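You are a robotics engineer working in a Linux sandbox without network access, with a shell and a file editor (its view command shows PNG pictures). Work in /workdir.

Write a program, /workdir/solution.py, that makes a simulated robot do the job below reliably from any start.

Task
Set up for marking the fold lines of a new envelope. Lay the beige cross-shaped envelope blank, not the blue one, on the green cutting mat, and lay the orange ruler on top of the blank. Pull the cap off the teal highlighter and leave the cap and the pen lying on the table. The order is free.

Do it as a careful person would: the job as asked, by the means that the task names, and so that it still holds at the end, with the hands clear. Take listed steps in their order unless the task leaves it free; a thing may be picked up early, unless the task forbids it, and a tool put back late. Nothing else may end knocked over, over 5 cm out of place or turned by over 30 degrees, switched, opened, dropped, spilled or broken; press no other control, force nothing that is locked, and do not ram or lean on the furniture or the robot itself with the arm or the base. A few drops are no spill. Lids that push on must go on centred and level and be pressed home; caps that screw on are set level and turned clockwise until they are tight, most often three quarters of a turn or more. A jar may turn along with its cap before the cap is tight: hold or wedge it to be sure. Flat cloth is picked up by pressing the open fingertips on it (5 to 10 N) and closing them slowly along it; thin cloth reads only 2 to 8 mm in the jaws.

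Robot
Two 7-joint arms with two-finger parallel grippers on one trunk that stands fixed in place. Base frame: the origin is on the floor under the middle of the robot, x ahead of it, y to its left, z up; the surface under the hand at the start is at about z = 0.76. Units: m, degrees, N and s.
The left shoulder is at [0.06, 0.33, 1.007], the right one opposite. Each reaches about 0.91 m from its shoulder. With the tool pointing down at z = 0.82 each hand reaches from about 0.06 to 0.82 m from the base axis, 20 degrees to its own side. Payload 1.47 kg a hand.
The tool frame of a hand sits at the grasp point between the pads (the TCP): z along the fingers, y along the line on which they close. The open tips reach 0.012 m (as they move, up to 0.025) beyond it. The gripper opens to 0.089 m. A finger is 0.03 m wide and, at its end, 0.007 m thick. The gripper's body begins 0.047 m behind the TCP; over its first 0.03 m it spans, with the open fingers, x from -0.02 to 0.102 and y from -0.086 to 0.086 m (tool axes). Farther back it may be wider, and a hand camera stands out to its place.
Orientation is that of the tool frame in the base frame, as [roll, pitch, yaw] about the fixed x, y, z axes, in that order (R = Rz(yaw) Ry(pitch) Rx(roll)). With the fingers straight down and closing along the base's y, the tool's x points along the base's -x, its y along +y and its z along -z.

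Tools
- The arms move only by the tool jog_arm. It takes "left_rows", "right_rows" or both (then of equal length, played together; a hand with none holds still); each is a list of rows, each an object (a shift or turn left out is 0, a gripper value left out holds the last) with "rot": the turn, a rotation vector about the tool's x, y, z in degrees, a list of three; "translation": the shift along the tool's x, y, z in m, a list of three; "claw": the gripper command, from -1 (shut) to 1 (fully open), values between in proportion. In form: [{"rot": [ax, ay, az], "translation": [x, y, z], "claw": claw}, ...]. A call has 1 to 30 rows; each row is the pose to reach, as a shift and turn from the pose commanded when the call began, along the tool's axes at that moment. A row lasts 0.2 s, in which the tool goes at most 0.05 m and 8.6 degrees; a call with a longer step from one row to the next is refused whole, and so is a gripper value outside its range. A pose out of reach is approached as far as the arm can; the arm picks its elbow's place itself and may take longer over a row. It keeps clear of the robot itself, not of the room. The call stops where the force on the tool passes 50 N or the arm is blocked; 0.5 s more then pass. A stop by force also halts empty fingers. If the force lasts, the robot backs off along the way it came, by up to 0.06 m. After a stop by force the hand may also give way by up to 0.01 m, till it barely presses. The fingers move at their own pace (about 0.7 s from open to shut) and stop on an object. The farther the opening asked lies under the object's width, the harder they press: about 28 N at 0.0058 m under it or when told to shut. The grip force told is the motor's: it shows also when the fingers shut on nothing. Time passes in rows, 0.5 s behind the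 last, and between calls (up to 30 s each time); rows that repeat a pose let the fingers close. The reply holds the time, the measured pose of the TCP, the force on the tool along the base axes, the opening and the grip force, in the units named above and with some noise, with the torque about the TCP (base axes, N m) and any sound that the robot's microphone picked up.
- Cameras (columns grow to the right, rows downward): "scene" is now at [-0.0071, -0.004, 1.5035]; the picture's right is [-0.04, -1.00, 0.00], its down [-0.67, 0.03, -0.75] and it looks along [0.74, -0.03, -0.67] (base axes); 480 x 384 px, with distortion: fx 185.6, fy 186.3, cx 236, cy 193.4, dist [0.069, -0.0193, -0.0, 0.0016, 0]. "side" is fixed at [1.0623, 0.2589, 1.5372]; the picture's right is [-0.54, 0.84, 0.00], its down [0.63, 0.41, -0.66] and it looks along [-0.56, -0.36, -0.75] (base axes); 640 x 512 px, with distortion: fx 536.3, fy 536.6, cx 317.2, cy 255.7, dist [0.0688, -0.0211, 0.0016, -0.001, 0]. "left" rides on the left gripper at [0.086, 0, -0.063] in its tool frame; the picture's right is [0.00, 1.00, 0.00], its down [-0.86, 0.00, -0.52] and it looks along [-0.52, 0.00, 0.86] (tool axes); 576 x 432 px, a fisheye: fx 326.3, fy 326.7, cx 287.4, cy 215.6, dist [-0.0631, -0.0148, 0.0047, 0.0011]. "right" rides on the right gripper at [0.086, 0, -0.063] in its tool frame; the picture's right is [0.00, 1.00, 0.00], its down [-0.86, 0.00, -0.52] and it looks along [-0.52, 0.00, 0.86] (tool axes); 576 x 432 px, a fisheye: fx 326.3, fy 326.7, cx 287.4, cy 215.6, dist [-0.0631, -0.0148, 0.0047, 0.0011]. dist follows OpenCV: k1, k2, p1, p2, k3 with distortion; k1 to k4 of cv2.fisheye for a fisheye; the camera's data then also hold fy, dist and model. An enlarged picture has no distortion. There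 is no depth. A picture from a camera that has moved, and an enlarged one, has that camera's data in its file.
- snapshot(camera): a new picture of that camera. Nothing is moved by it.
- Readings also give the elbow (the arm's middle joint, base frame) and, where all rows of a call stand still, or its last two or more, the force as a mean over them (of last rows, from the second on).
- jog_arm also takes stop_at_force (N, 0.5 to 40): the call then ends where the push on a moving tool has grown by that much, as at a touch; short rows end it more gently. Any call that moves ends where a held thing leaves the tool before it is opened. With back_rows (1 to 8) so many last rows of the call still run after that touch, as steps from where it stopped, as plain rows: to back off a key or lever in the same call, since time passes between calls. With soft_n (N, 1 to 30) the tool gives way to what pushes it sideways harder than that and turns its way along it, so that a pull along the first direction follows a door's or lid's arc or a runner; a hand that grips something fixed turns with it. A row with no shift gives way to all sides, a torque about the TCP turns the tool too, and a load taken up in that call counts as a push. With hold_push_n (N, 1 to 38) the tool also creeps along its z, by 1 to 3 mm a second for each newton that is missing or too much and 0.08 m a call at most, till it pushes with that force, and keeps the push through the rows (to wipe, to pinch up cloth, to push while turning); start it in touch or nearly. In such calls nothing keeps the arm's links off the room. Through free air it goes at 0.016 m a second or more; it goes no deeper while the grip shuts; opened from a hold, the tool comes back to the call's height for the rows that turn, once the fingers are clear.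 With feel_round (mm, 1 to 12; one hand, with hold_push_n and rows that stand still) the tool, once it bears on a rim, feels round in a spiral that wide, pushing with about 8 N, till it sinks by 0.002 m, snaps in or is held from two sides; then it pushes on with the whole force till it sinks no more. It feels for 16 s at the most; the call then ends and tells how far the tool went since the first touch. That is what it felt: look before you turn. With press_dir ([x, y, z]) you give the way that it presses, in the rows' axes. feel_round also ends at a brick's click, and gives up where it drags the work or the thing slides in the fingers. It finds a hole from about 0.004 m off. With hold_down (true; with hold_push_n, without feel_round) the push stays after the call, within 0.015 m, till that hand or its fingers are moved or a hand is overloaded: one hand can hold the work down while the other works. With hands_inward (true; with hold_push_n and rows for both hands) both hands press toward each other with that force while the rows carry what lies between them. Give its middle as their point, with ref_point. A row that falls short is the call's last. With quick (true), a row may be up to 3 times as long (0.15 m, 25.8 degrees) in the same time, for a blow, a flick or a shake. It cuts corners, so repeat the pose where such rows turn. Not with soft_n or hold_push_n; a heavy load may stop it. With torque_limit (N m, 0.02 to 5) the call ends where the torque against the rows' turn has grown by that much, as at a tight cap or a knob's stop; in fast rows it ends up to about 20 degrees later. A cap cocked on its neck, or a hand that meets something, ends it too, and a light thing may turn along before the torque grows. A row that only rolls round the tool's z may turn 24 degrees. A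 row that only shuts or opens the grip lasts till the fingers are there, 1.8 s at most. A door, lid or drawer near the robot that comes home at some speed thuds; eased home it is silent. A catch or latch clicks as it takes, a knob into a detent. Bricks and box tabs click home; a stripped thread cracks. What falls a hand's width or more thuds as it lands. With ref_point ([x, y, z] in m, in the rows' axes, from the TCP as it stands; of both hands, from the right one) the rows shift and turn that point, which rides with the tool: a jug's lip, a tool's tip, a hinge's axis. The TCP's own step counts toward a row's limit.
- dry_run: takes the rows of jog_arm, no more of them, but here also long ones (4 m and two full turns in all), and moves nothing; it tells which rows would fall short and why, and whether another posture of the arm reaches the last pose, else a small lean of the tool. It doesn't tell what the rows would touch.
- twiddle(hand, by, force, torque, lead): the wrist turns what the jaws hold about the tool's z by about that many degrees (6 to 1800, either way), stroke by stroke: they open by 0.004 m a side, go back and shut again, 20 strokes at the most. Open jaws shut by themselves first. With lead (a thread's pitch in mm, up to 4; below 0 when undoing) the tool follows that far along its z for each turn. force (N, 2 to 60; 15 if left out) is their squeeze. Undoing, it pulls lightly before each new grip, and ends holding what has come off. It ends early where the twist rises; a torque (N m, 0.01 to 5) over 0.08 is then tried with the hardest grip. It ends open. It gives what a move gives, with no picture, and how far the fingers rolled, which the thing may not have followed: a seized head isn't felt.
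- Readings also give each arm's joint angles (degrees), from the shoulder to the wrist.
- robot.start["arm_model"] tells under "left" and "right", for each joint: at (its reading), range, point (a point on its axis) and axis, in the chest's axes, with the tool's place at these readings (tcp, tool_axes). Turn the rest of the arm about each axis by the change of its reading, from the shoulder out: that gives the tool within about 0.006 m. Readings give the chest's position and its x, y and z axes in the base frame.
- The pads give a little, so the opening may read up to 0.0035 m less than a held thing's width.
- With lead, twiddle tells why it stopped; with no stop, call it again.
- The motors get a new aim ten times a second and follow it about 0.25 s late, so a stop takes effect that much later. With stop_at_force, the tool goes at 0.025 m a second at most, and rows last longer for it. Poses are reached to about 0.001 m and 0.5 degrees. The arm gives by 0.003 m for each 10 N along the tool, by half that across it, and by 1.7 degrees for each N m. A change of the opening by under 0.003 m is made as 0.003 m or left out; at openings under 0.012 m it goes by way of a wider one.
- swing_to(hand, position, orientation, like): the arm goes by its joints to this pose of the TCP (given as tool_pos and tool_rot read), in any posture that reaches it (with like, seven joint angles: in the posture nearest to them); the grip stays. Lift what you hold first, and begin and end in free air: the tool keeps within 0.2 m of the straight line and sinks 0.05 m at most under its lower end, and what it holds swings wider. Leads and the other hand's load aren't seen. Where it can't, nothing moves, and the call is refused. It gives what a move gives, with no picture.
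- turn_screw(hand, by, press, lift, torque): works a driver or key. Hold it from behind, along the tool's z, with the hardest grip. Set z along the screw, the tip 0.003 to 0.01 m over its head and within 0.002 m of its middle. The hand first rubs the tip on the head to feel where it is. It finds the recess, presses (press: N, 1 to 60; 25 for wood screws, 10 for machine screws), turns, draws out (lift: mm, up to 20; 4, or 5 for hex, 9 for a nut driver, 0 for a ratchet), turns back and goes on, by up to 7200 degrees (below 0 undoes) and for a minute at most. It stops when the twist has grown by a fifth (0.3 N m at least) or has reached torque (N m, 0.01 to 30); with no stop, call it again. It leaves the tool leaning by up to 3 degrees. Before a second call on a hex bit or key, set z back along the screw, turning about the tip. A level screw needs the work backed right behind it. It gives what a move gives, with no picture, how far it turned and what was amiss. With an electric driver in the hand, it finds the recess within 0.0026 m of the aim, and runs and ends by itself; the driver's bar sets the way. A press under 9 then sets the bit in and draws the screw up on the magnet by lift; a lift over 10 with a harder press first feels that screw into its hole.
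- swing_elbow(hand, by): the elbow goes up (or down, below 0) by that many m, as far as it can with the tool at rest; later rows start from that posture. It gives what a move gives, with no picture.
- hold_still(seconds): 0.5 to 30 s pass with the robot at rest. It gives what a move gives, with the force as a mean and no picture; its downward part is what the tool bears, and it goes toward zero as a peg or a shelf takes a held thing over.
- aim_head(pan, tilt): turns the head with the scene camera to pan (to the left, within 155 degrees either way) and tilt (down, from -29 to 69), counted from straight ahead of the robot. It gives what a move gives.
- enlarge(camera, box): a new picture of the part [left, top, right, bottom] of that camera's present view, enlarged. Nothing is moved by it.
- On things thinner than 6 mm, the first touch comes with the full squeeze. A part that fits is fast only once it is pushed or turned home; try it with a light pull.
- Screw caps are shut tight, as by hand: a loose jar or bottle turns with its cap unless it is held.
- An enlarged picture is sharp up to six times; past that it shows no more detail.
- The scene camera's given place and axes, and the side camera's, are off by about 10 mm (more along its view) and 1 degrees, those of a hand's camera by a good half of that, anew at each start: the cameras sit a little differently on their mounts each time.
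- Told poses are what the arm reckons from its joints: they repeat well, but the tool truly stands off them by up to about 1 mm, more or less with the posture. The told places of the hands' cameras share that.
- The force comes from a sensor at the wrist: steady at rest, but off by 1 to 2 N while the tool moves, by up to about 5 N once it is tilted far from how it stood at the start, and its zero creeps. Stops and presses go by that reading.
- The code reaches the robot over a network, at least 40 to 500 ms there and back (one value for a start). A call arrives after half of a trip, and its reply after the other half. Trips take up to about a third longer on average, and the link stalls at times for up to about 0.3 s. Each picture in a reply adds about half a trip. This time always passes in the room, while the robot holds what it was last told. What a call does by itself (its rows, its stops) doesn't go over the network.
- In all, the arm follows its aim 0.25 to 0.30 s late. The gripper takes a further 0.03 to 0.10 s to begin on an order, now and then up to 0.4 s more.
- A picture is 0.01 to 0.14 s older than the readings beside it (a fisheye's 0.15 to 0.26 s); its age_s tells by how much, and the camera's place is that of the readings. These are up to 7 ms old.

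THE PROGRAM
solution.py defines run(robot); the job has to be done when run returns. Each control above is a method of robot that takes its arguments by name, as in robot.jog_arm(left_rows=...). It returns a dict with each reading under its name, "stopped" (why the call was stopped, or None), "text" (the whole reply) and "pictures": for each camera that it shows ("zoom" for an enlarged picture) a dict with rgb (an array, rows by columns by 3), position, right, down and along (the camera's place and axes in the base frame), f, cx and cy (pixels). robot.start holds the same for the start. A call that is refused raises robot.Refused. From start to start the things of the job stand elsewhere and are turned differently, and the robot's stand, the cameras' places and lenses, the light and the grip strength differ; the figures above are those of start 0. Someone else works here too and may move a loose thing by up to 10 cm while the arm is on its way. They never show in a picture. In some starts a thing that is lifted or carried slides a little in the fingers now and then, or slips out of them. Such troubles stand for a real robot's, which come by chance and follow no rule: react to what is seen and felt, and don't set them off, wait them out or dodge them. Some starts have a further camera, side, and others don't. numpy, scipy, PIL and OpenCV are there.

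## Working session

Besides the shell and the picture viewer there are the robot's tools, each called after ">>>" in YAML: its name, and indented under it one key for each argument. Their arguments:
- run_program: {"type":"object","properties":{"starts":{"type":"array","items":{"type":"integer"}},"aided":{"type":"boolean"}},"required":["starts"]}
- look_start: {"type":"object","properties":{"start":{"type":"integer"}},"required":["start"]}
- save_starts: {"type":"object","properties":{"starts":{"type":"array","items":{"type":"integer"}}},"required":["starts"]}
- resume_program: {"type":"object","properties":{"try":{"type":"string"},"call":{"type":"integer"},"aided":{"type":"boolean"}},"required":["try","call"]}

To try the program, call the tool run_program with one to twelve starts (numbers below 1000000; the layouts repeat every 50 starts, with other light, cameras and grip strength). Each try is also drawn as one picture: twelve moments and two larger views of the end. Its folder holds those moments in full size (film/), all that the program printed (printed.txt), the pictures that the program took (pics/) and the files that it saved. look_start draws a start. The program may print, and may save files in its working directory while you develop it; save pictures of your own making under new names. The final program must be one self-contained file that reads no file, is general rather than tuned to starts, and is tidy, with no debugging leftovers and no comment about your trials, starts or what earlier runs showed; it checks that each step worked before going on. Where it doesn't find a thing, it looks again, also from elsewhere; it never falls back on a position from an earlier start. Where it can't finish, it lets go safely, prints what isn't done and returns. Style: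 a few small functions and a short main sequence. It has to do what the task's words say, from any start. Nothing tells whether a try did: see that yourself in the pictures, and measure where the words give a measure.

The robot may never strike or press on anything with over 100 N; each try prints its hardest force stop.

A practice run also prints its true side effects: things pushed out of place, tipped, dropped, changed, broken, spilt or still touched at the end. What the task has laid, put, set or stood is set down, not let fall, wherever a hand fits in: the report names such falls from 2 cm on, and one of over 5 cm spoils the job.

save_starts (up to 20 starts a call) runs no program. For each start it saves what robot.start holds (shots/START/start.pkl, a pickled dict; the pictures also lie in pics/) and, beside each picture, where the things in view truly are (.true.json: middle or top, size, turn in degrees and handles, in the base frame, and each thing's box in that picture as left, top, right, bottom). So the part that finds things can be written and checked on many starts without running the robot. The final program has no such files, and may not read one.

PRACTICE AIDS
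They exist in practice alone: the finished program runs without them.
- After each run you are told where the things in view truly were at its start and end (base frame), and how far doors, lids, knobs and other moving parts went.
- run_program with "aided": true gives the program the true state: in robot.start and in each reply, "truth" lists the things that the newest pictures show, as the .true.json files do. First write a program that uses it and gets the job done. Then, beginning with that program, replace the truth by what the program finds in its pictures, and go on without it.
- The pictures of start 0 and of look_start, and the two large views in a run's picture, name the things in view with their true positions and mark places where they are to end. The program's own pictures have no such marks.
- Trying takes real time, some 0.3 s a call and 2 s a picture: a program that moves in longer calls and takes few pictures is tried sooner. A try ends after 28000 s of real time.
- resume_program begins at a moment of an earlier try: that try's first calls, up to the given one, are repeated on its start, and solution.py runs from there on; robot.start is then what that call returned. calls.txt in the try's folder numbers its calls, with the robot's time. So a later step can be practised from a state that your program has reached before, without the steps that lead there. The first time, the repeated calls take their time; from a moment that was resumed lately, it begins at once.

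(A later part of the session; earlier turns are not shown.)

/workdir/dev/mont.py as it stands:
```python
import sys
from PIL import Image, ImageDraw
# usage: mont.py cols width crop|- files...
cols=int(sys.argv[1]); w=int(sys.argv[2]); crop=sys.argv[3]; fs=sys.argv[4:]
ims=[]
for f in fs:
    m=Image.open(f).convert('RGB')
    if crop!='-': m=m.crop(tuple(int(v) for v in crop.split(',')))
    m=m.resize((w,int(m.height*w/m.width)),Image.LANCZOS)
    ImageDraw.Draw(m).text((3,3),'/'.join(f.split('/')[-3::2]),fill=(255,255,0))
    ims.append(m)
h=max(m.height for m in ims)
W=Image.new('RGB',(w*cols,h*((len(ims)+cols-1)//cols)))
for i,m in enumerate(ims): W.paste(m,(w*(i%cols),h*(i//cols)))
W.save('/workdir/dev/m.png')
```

View /workdir/dev/m.png

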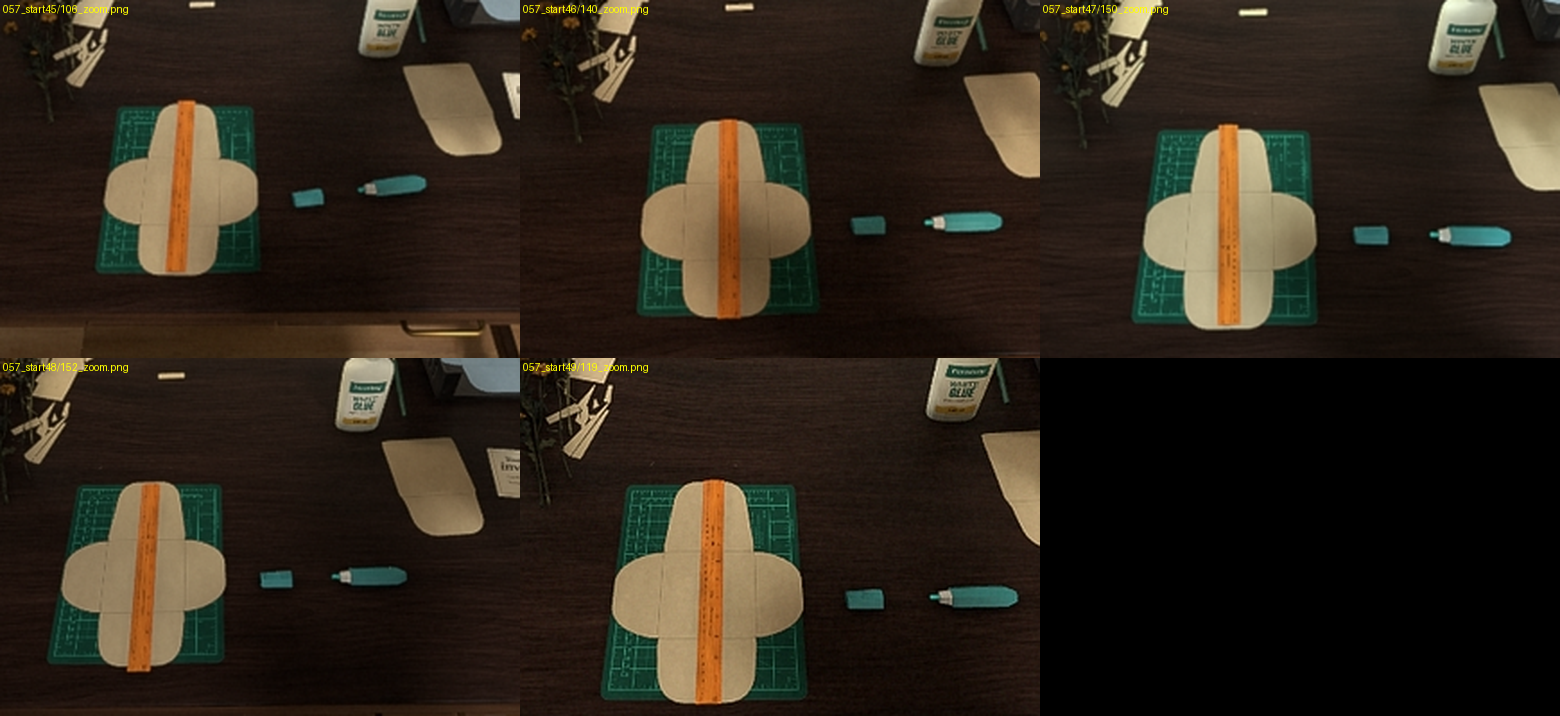

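>>> run_program:
  starts: [235,236,237,238,239]

```text
start 235: the program ran to its end; ended at 154 s after 83 calls; force stops 0; side effects: none; picture: runs/058_start235/film.png
truly, at the start (base frame, m): envelope blank middle [0.454, 0.317, 0.761], its own corners [[0.325, 0.388, 0.76], [0.307, 0.304, 0.76], [0.592, 0.25, 0.765], [0.607, 0.322, 0.765]], 100% lying open; green mat top [0.45, 0.051, 0.762], turned 0.0 degrees; ruler middle [0.685, -0.151, 0.761], turned 17.0 degrees; highlighter middle [0.42, -0.18, 0.768], turned -89.0 degrees; long thin paper wedge middle [0.697, 0.219, 0.76], its own corners [[0.653, 0.242, 0.76], [0.649, 0.229, 0.76], [0.744, 0.201, 0.76], [0.743, 0.205, 0.76]], 100% lying open; long wide paper wedge middle [0.71, 0.226, 0.76], its own corners [[0.666, 0.258, 0.761], [0.653, 0.244, 0.76], [0.76, 0.201, 0.761], [0.666, 0.258, 0.761]], 100% lying open; paper strip middle [0.731, 0.234, 0.76], its own corners [[0.703, 0.234, 0.76], [0.703, 0.234, 0.76], [0.754, 0.234, 0.76], [0.738, 0.241, 0.76]], 100% lying open; paper scrap middle [0.729, 0.242, 0.76], its own corners [[0.722, 0.246, 0.76], [0.714, 0.237, 0.76], [0.74, 0.243, 0.76], [0.74, 0.243, 0.76]], 100% lying open; paper strip middle [0.736, 0.266, 0.76], its own corners [[0.716, 0.283, 0.76], [0.743, 0.242, 0.76], [0.758, 0.251, 0.76], [0.727, 0.289, 0.76]], 100% lying open; short paper wedge middle [0.772, 0.235, 0.76], its own corners [[0.754, 0.248, 0.76], [0.742, 0.237, 0.761], [0.796, 0.227, 0.761], [0.754, 0.248, 0.76]], 100% lying open; paper strip middle [0.779, 0.205, 0.76], its own corners [[0.762, 0.21, 0.76], [0.76, 0.201, 0.76], [0.796, 0.202, 0.76], [0.796, 0.207, 0.76]], 100% lying open; cutting mat middle [0.45, 0.05, 0.761], turned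 0.0 degrees; chrysanthemum spray middle [0.716, 0.326, 0.782], turned -90.0 degrees; chrysanthemum spray middle [0.737, 0.297, 0.78], turned -90.0 degrees; highlighter cap middle [0.419, -0.133, 0.769], turned 91.0 degrees; aster sprig middle [0.802, 0.282, 0.776], turned -90.0 degrees
truly, at the end (base frame, m): envelope blank middle [0.448, 0.052, 0.763], its own corners [[0.307, 0.097, 0.763], [0.305, 0.011, 0.763], [0.596, 0.014, 0.763], [0.597, 0.087, 0.763]], 100% lying open; green mat top [0.45, 0.051, 0.762], turned 0.0 degrees; ruler middle [0.451, 0.044, 0.764], turned 0.0 degrees; highlighter middle [0.418, -0.261, 0.768], turned -89.0 degrees; left table drawer middle [0.437, 0.42, 0.664], slid to 0.0 (shut 0.0, open 0.31); invitation card middle [0.62, -0.54, 0.76], its own corners [[0.573, -0.486, 0.76], [0.563, -0.583, 0.76], [0.666, -0.594, 0.76], [0.677, -0.497, 0.76]], 100% lying open; finished envelope middle [0.617, -0.391, 0.761], its own corners [[0.505, -0.356, 0.76], [0.511, -0.442, 0.76], [0.594, -0.43, 0.761], [0.589, -0.356, 0.761]], 52% lying open; right table drawer middle [0.437, -0.32, 0.664], slid to 0.0 (shut 0.0, open 0.31); letter middle [0.66, 0.55, 0.76], its own corners [[0.551, 0.593, 0.76], [0.56, 0.488, 0.76], [0.769, 0.507, 0.76], [0.76, 0.611, 0.76]], 100% lying open; blank paper label middle [0.63, -0.65, 0.76], its own corners [[0.597, -0.662, 0.76], [0.656, -0.673, 0.76], [0.662, -0.638, 0.76], [0.603, -0.628, 0.76]], 100% lying open; glue nozzle middle [0.733, -0.29, 0.935], turned to 0.0 degrees (shut 0.0, open 180.0); highlighter cap middle [0.417, -0.132, 0.769], turned 91.0 degrees
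truly, parts that move: left table drawer slides from 0 (shut) to 310 (open) mm: 0 at the start, 0 to 0 on the way, 0 at the end; right table drawer slides from 0 (shut) to 310 (open) mm: 0 at the start, 0 to 0 on the way, 0 at the end; glue nozzle turns from 0 (shut) to 180 (open) degrees: 0 at the start, 0 to 0 on the way, 0 at the end
All done.

start 236: the program ran to its end; ended at 266 s after 166 calls; force stops 0; side effects: none; picture: runs/058_start236/film.png
truly, at the start (base frame, m): envelope blank middle [0.454, 0.367, 0.761], its own corners [[0.325, 0.438, 0.76], [0.307, 0.354, 0.76], [0.592, 0.3, 0.765], [0.607, 0.372, 0.765]], 100% lying open; green mat top [0.45, 0.101, 0.762], turned 0.0 degrees; ruler middle [0.775, 0.056, 0.761], turned -76.0 degrees; highlighter middle [0.42, -0.13, 0.768], turned -89.0 degrees; cutting mat middle [0.45, 0.1, 0.761], turned 0.0 degrees; highlighter cap middle [0.419, -0.083, 0.769], turned 91.0 degrees; long thin paper wedge middle [0.697, 0.269, 0.76], its own corners [[0.653, 0.292, 0.76], [0.649, 0.279, 0.76], [0.744, 0.251, 0.76], [0.743, 0.255, 0.76]], 100% lying open; long wide paper wedge middle [0.71, 0.276, 0.76], its own corners [[0.666, 0.308, 0.761], [0.653, 0.294, 0.76], [0.76, 0.251, 0.761], [0.666, 0.308, 0.761]], 100% lying open; glue nozzle middle [0.733, -0.24, 0.935], turned to 0.0 degrees (shut 0.0, open 180.0); paper strip middle [0.731, 0.284, 0.76], its own corners [[0.703, 0.284, 0.76], [0.703, 0.284, 0.76], [0.754, 0.284, 0.76], [0.738, 0.291, 0.76]], 100% lying open; paper strip middle [0.736, 0.316, 0.76], its own corners [[0.716, 0.333, 0.76], [0.743, 0.292, 0.76], [0.758, 0.301, 0.76], [0.727, 0.339, 0.76]], 100% lying open; short paper wedge middle [0.772, 0.285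, 0.76], its own corners [[0.754, 0.298, 0.76], [0.742, 0.287, 0.761], [0.796, 0.277, 0.761], [0.754, 0.298, 0.76]], 100% lying open; finished envelope middle [0.617, -0.341, 0.761], its own corners [[0.505, -0.306, 0.76], [0.511, -0.392, 0.76], [0.594, -0.38, 0.761], [0.589, -0.306, 0.761]], 52% lying open; paper strip middle [0.779, 0.255, 0.76], its own corners [[0.762, 0.26, 0.76], [0.76, 0.251, 0.76], [0.796, 0.252, 0.76], [0.796, 0.257, 0.76]], 100% lying open; glue bottle middle [0.733, -0.24, 0.842], turned -90.0 degrees; right table drawer middle [0.437, -0.27, 0.664], slid to 0.0 (shut 0.0, open 0.31)
truly, at the end (base frame, m): envelope blank middle [0.463, 0.104, 0.763], its own corners [[0.321, 0.148, 0.763], [0.32, 0.062, 0.763], [0.611, 0.067, 0.763], [0.611, 0.14, 0.763]], 100% lying open; green mat top [0.449, 0.101, 0.762], turned 0.0 degrees; ruler middle [0.47, 0.104, 0.764], turned 0.0 degrees; highlighter middle [0.424, -0.21, 0.768], turned -89.0 degrees; left table drawer middle [0.437, 0.47, 0.664], slid to 0.0 (shut 0.0, open 0.31); invitation card middle [0.62, -0.49, 0.76], its own corners [[0.573, -0.436, 0.76], [0.563, -0.533, 0.76], [0.666, -0.544, 0.76], [0.677, -0.447, 0.76]], 100% lying open; finished envelope middle [0.617, -0.341, 0.761], its own corners [[0.505, -0.306, 0.76], [0.511, -0.392, 0.76], [0.594, -0.38, 0.761], [0.589, -0.306, 0.761]], 52% lying open; blank paper label middle [0.63, -0.6, 0.76], its own corners [[0.597, -0.612, 0.76], [0.656, -0.623, 0.76], [0.662, -0.588, 0.76], [0.603, -0.578, 0.76]], 100% lying open; letter middle [0.66, 0.6, 0.76], its own corners [[0.551, 0.643, 0.76], [0.56, 0.538, 0.76], [0.769, 0.557, 0.76], [0.76, 0.661, 0.76]], 100% lying open; right table drawer middle [0.437, -0.27, 0.664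], slid to 0.0 (shut 0.0, open 0.31); glue nozzle middle [0.733, -0.24, 0.935], turned to 0.0 degrees (shut 0.0, open 180.0)
truly, parts that move: glue nozzle turns from 0 (shut) to 180 (open) degrees: 0 at the start, 0 to 0 on the way, 0 at the end; right table drawer slides from 0 (shut) to 310 (open) mm: 0 at the start, 0 to 0 on the way, 0 at the end; left table drawer slides from 0 (shut) to 310 (open) mm: 0 at the start, 0 to 0 on the way, 0 at the end
Setback while laying the ruler on the blank: stopped in row 15 (left hand): the held thing left the tool; the commanded pose is now the measured one
All done.

start 237: the program ran to its end; ended at 151 s after 88 calls; force stops 0; side effects: none; picture: runs/058_start237/film.png
truly, at the start (base frame, m): envelope blank middle [0.454, 0.367, 0.761], its own corners [[0.325, 0.438, 0.76], [0.307, 0.354, 0.76], [0.592, 0.3, 0.765], [0.607, 0.372, 0.765]], 100% lying open; green mat top [0.45, 0.101, 0.762], turned 0.0 degrees; ruler middle [0.715, 0.024, 0.761], turned 124.0 degrees; highlighter middle [0.42, -0.13, 0.768], turned -89.0 degrees; glue nozzle middle [0.733, -0.24, 0.935], turned to 0.0 degrees (shut 0.0, open 180.0); long thin paper wedge middle [0.697, 0.269, 0.76], its own corners [[0.653, 0.292, 0.76], [0.649, 0.279, 0.76], [0.744, 0.251, 0.76], [0.743, 0.255, 0.76]], 100% lying open; long wide paper wedge middle [0.71, 0.276, 0.76], its own corners [[0.666, 0.308, 0.761], [0.653, 0.294, 0.76], [0.76, 0.251, 0.761], [0.666, 0.308, 0.761]], 100% lying open; glue bottle middle [0.733, -0.24, 0.842], turned -90.0 degrees; paper scrap middle [0.729, 0.292, 0.76], its own corners [[0.722, 0.296, 0.76], [0.714, 0.287, 0.76], [0.74, 0.293, 0.76], [0.74, 0.293, 0.76]], 100% lying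 open; paper scrap middle [0.731, 0.272, 0.76], its own corners [[0.725, 0.276, 0.76], [0.725, 0.276, 0.76], [0.733, 0.267, 0.76], [0.733, 0.278, 0.76]], 100% lying open; paper strip middle [0.731, 0.284, 0.76], its own corners [[0.703, 0.284, 0.76], [0.703, 0.284, 0.76], [0.754, 0.284, 0.76], [0.738, 0.291, 0.76]], 100% lying open; paper strip middle [0.736, 0.316, 0.76], its own corners [[0.716, 0.333, 0.76], [0.743, 0.292, 0.76], [0.758, 0.301, 0.76], [0.727, 0.339, 0.76]], 100% lying open; paper scrap middle [0.758, 0.272, 0.76], its own corners [[0.747, 0.274, 0.76], [0.753, 0.266, 0.76], [0.753, 0.266, 0.76], [0.766, 0.274, 0.76]], 100% lying open; short paper wedge middle [0.772, 0.285, 0.76], its own corners [[0.754, 0.298, 0.76], [0.742, 0.287, 0.761], [0.796, 0.277, 0.761], [0.754, 0.298, 0.76]], 100% lying open; paper strip middle [0.779, 0.255, 0.76], its own corners [[0.762, 0.26, 0.76], [0.76, 0.251, 0.76], [0.796, 0.252, 0.76], [0.796, 0.257, 0.76]], 100% lying open; highlighter cap middle [0.419, -0.083, 0.769], turned 91.0 degrees
truly, at the end (base frame, m): envelope blank middle [0.445, 0.099, 0.763], its own corners [[0.301, 0.137, 0.763], [0.304, 0.051, 0.763], [0.595, 0.069, 0.763], [0.592, 0.142, 0.763]], 100% lying open; green mat top [0.45, 0.1, 0.762], turned 0.0 degrees; ruler middle [0.455, 0.103, 0.764], turned -178.0 degrees; highlighter middle [0.422, -0.21, 0.768], turned -88.0 degrees; left table drawer middle [0.437, 0.47, 0.664], slid to 0.0 (shut 0.0, open 0.31); invitation card middle [0.62, -0.49, 0.76], its own corners [[0.573, -0.436, 0.76], [0.563, -0.533, 0.76], [0.666, -0.544, 0.76], [0.677, -0.447, 0.76]], 100% lying open; finished envelope middle [0.617, -0.341, 0.761], its own corners [[0.505, -0.306, 0.76], [0.511, -0.392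, 0.76], [0.594, -0.38, 0.761], [0.589, -0.306, 0.761]], 52% lying open; blank paper label middle [0.63, -0.6, 0.76], its own corners [[0.597, -0.612, 0.76], [0.656, -0.623, 0.76], [0.662, -0.588, 0.76], [0.603, -0.578, 0.76]], 100% lying open; letter middle [0.66, 0.6, 0.76], its own corners [[0.551, 0.643, 0.76], [0.56, 0.538, 0.76], [0.769, 0.557, 0.76], [0.76, 0.661, 0.76]], 100% lying open; right table drawer middle [0.437, -0.27, 0.664], slid to 0.0 (shut 0.0, open 0.31)
truly, parts that move: glue nozzle turns from 0 (shut) to 180 (open) degrees: 0 at the start, 0 to 0 on the way, 0 at the end; right table drawer slides from 0 (shut) to 310 (open) mm: 0 at the start, 0 to 0 on the way, 0 at the end; left table drawer slides from 0 (shut) to 310 (open) mm: 0 at the start, 0 to 0 on the way, 0 at the end
All done.

start 238: the program ran to its end; ended at 150 s after 84 calls; force stops 0; side effects: none; picture: runs/058_start238/film.png
truly, at the start (base frame, m): envelope blank middle [0.454, 0.317, 0.761], its own corners [[0.325, 0.388, 0.76], [0.307, 0.304, 0.76], [0.592, 0.25, 0.765], [0.607, 0.322, 0.765]], 100% lying open; green mat top [0.45, 0.051, 0.762], turned 0.0 degrees; ruler middle [0.688, -0.028, 0.761], turned 111.0 degrees; highlighter middle [0.42, -0.18, 0.768], turned -89.0 degrees; highlighter cap middle [0.419, -0.133, 0.769], turned 91.0 degrees; cutting mat middle [0.45, 0.05, 0.761], turned 0.0 degrees; glue nozzle middle [0.733, -0.29, 0.935], turned to 0.0 degrees (shut 0.0, open 180.0); right table drawer middle [0.437, -0.32, 0.664], slid to 0.0 (shut 0.0, open 0.31); glue bottle middle [0.733, -0.29, 0.842], turned -90.0 degrees; finished envelope middle [0.617, -0.391, 0.761], its own corners [[0.505, -0.356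, 0.76], [0.511, -0.442, 0.76], [0.594, -0.43, 0.761], [0.589, -0.356, 0.761]], 52% lying open; long thin paper wedge middle [0.697, 0.219, 0.76], its own corners [[0.653, 0.242, 0.76], [0.649, 0.229, 0.76], [0.744, 0.201, 0.76], [0.743, 0.205, 0.76]], 100% lying open; long wide paper wedge middle [0.71, 0.226, 0.76], its own corners [[0.666, 0.258, 0.761], [0.653, 0.244, 0.76], [0.76, 0.201, 0.761], [0.666, 0.258, 0.761]], 100% lying open; paper scrap middle [0.729, 0.242, 0.76], its own corners [[0.722, 0.246, 0.76], [0.714, 0.237, 0.76], [0.74, 0.243, 0.76], [0.74, 0.243, 0.76]], 100% lying open; paper scrap middle [0.731, 0.222, 0.76], its own corners [[0.725, 0.226, 0.76], [0.725, 0.226, 0.76], [0.733, 0.217, 0.76], [0.733, 0.228, 0.76]], 100% lying open; paper strip middle [0.731, 0.234, 0.76], its own corners [[0.703, 0.234, 0.76], [0.703, 0.234, 0.76], [0.754, 0.234, 0.76], [0.738, 0.241, 0.76]], 100% lying open; paper strip middle [0.736, 0.266, 0.76], its own corners [[0.716, 0.283, 0.76], [0.743, 0.242, 0.76], [0.758, 0.251, 0.76], [0.727, 0.289, 0.76]], 100% lying open
truly, at the end (base frame, m): envelope blank middle [0.448, 0.051, 0.763], its own corners [[0.305, 0.093, 0.763], [0.306, 0.006, 0.763], [0.597, 0.015, 0.763], [0.596, 0.089, 0.763]], 100% lying open; green mat top [0.45, 0.05, 0.762], turned 0.0 degrees; ruler middle [0.456, 0.049, 0.764], turned 179.0 degrees; highlighter middle [0.425, -0.26, 0.768], turned -88.0 degrees; left table drawer middle [0.437, 0.42, 0.664], slid to 0.0 (shut 0.0, open 0.31); invitation card middle [0.62, -0.54, 0.76], its own corners [[0.573, -0.486, 0.76], [0.563, -0.583, 0.76], [0.666, -0.594, 0.76], [0.677, -0.497, 0.76]], 100% lying open; finished envelope middle [0.617, -0.391, 0.761], its own corners [[0.505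, -0.356, 0.76], [0.511, -0.442, 0.76], [0.594, -0.43, 0.761], [0.589, -0.356, 0.761]], 52% lying open; right table drawer middle [0.437, -0.32, 0.664], slid to 0.0 (shut 0.0, open 0.31); letter middle [0.66, 0.55, 0.76], its own corners [[0.551, 0.593, 0.76], [0.56, 0.488, 0.76], [0.769, 0.507, 0.76], [0.76, 0.611, 0.76]], 100% lying open; blank paper label middle [0.63, -0.65, 0.76], its own corners [[0.597, -0.662, 0.76], [0.656, -0.673, 0.76], [0.662, -0.638, 0.76], [0.603, -0.628, 0.76]], 100% lying open; glue nozzle middle [0.733, -0.29, 0.935], turned to 0.0 degrees (shut 0.0, open 180.0); highlighter cap middle [0.422, -0.133, 0.769], turned 92.0 degrees
truly, parts that move: glue nozzle turns from 0 (shut) to 180 (open) degrees: 0 at the start, 0 to 0 on the way, 0 at the end; right table drawer slides from 0 (shut) to 310 (open) mm: 0 at the start, 0 to 0 on the way, 0 at the end; left table drawer slides from 0 (shut) to 310 (open) mm: 0 at the start, 0 to 0 on the way, 0 at the end
All done.

start 239: the program ran to its end; ended at 140 s after 83 calls; force stops 0; side effects: none; picture: runs/058_start239/film.png
truly, at the start (base frame, m): envelope blank middle [0.454, 0.317, 0.761], its own corners [[0.325, 0.388, 0.76], [0.307, 0.304, 0.76], [0.592, 0.25, 0.765], [0.607, 0.322, 0.765]], 100% lying open; green mat top [0.45, 0.051, 0.762], turned 0.0 degrees; ruler middle [0.805, -0.108, 0.761], turned -160.0 degrees; highlighter middle [0.42, -0.18, 0.768], turned -89.0 degrees; highlighter cap middle [0.419, -0.133, 0.769], turned 91.0 degrees; cutting mat middle [0.45, 0.05, 0.761], turned 0.0 degrees; glue nozzle middle [0.733, -0.29, 0.935], turned to 0.0 degrees (shut 0.0, open 180.0); long thin paper wedge middle [0.697,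 0.219, 0.76], its own corners [[0.653, 0.242, 0.76], [0.649, 0.229, 0.76], [0.744, 0.201, 0.76], [0.743, 0.205, 0.76]], 100% lying open; long wide paper wedge middle [0.71, 0.226, 0.76], its own corners [[0.666, 0.258, 0.761], [0.653, 0.244, 0.76], [0.76, 0.201, 0.761], [0.666, 0.258, 0.761]], 100% lying open; finished envelope middle [0.617, -0.391, 0.761], its own corners [[0.505, -0.356, 0.76], [0.511, -0.442, 0.76], [0.594, -0.43, 0.761], [0.589, -0.356, 0.761]], 52% lying open; right table drawer middle [0.437, -0.32, 0.664], slid to 0.0 (shut 0.0, open 0.31); paper strip middle [0.731, 0.234, 0.76], its own corners [[0.703, 0.234, 0.76], [0.703, 0.234, 0.76], [0.754, 0.234, 0.76], [0.738, 0.241, 0.76]], 100% lying open; glue bottle middle [0.733, -0.29, 0.842], turned -90.0 degrees; paper strip middle [0.736, 0.266, 0.76], its own corners [[0.716, 0.283, 0.76], [0.743, 0.242, 0.76], [0.758, 0.251, 0.76], [0.727, 0.289, 0.76]], 100% lying open; left table drawer middle [0.437, 0.42, 0.664], slid to 0.0 (shut 0.0, open 0.31); short paper wedge middle [0.772, 0.235, 0.76], its own corners [[0.754, 0.248, 0.76], [0.742, 0.237, 0.761], [0.796, 0.227, 0.761], [0.754, 0.248, 0.76]], 100% lying open
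truly, at the end (base frame, m): envelope blank middle [0.447, 0.047, 0.763], its own corners [[0.305, 0.09, 0.763], [0.305, 0.004, 0.763], [0.595, 0.01, 0.763], [0.595, 0.083, 0.763]], 100% lying open; green mat top [0.45, 0.051, 0.762], turned 0.0 degrees; ruler middle [0.458, 0.045, 0.764], turned -180.0 degrees; highlighter middle [0.416, -0.26, 0.768], turned -91.0 degrees; left table drawer middle [0.437, 0.42, 0.664], slid to 0.0 (shut 0.0, open 0.31); invitation card middle [0.62, -0.54, 0.76], its own corners [[0.573, -0.486, 0.76], [0.563, -0.583, 0.76], [0.666, -0.594, 0.76], [0.677, -0.497, 0.76]], 100% lying open; finished envelope middle [0.617, -0.391, 0.761], its own corners [[0.505, -0.356, 0.76], [0.511, -0.442, 0.76], [0.594, -0.43, 0.761], [0.589, -0.356, 0.761]], 52% lying open; right table drawer middle [0.437, -0.32, 0.664], slid to 0.0 (shut 0.0, open 0.31); letter middle [0.66, 0.55, 0.76], its own corners [[0.551, 0.593, 0.76], [0.56, 0.488, 0.76], [0.769, 0.507, 0.76], [0.76, 0.611, 0.76]], 100% lying open; blank paper label middle [0.63, -0.65, 0.76], its own corners [[0.597, -0.662, 0.76], [0.656, -0.673, 0.76], [0.662, -0.638, 0.76], [0.603, -0.628, 0.76]], 100% lying open; glue nozzle middle [0.733, -0.29, 0.935], turned to 0.0 degrees (shut 0.0, open 180.0); highlighter cap middle [0.417, -0.133, 0.769], turned 90.0 degrees
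truly, parts that move: glue nozzle turns from 0 (shut) to 180 (open) degrees: 0 at the start, 0 to 0 on the way, 0 at the end; right table drawer slides from 0 (shut) to 310 (open) mm: 0 at the start, 0 to 0 on the way, 0 at the end; left table drawer slides from 0 (shut) to 310 (open) mm: 0 at the start, 0 to 0 on the way, 0 at the end; ink pad lid turns from 0 (shut) to 125 (open) degrees: -0 at the start, -0 to -0 on the way, -0 at the end
All done.
```

```bash
cd /workdir && cmp solution.py dev/main_v9.py && echo same && python -m py_compile solution.py && wc -l solution.py && python dev/mont.py 3 520 110,110,400,310 $(for d in runs/058_start*; do ls $d/pics/*zoom.png | tail -1; done); ls -d runs/058*
```

```text
same
666 solution.py
runs/058_start235
runs/058_start236
runs/058_start237
runs/058_start238
runs/058_start239
```

```bash
cd /workdir && grep -n -i -E "truth|open\(|pickle|imwrite|imread|start [0-9]|trial|debug|runs/" solution.py; echo ---; for d in runs/058_start*; do echo $d; cat $d/printed.txt; done
```

```text
---
runs/058_start235
All done.
runs/058_start236
Setback while laying the ruler on the blank: stopped in row 15 (left hand): the held thing left the tool; the commanded pose is now the measured one
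All done.
runs/058_start237
All done.
runs/058_start238
All done.
runs/058_start239
All done.
```

View /workdir/dev/m.png

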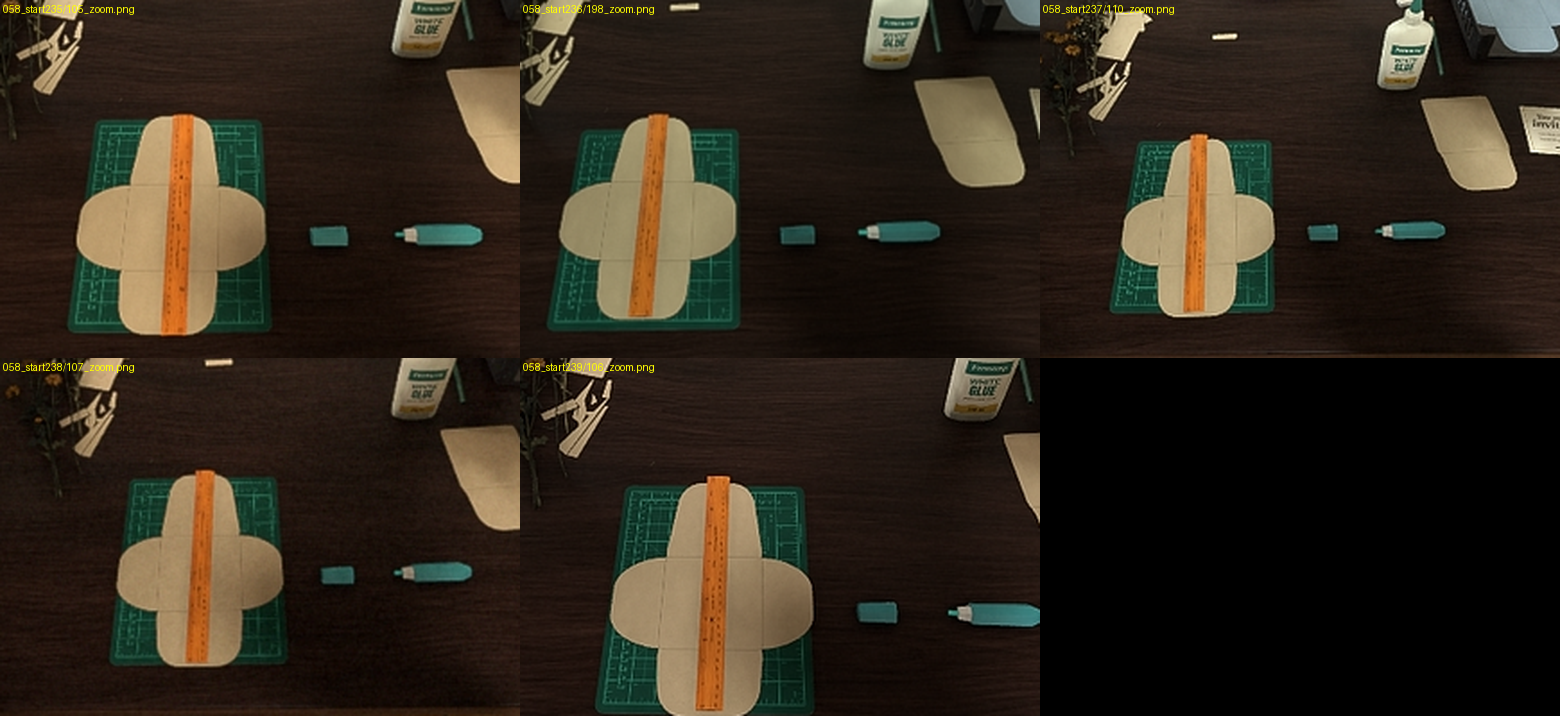

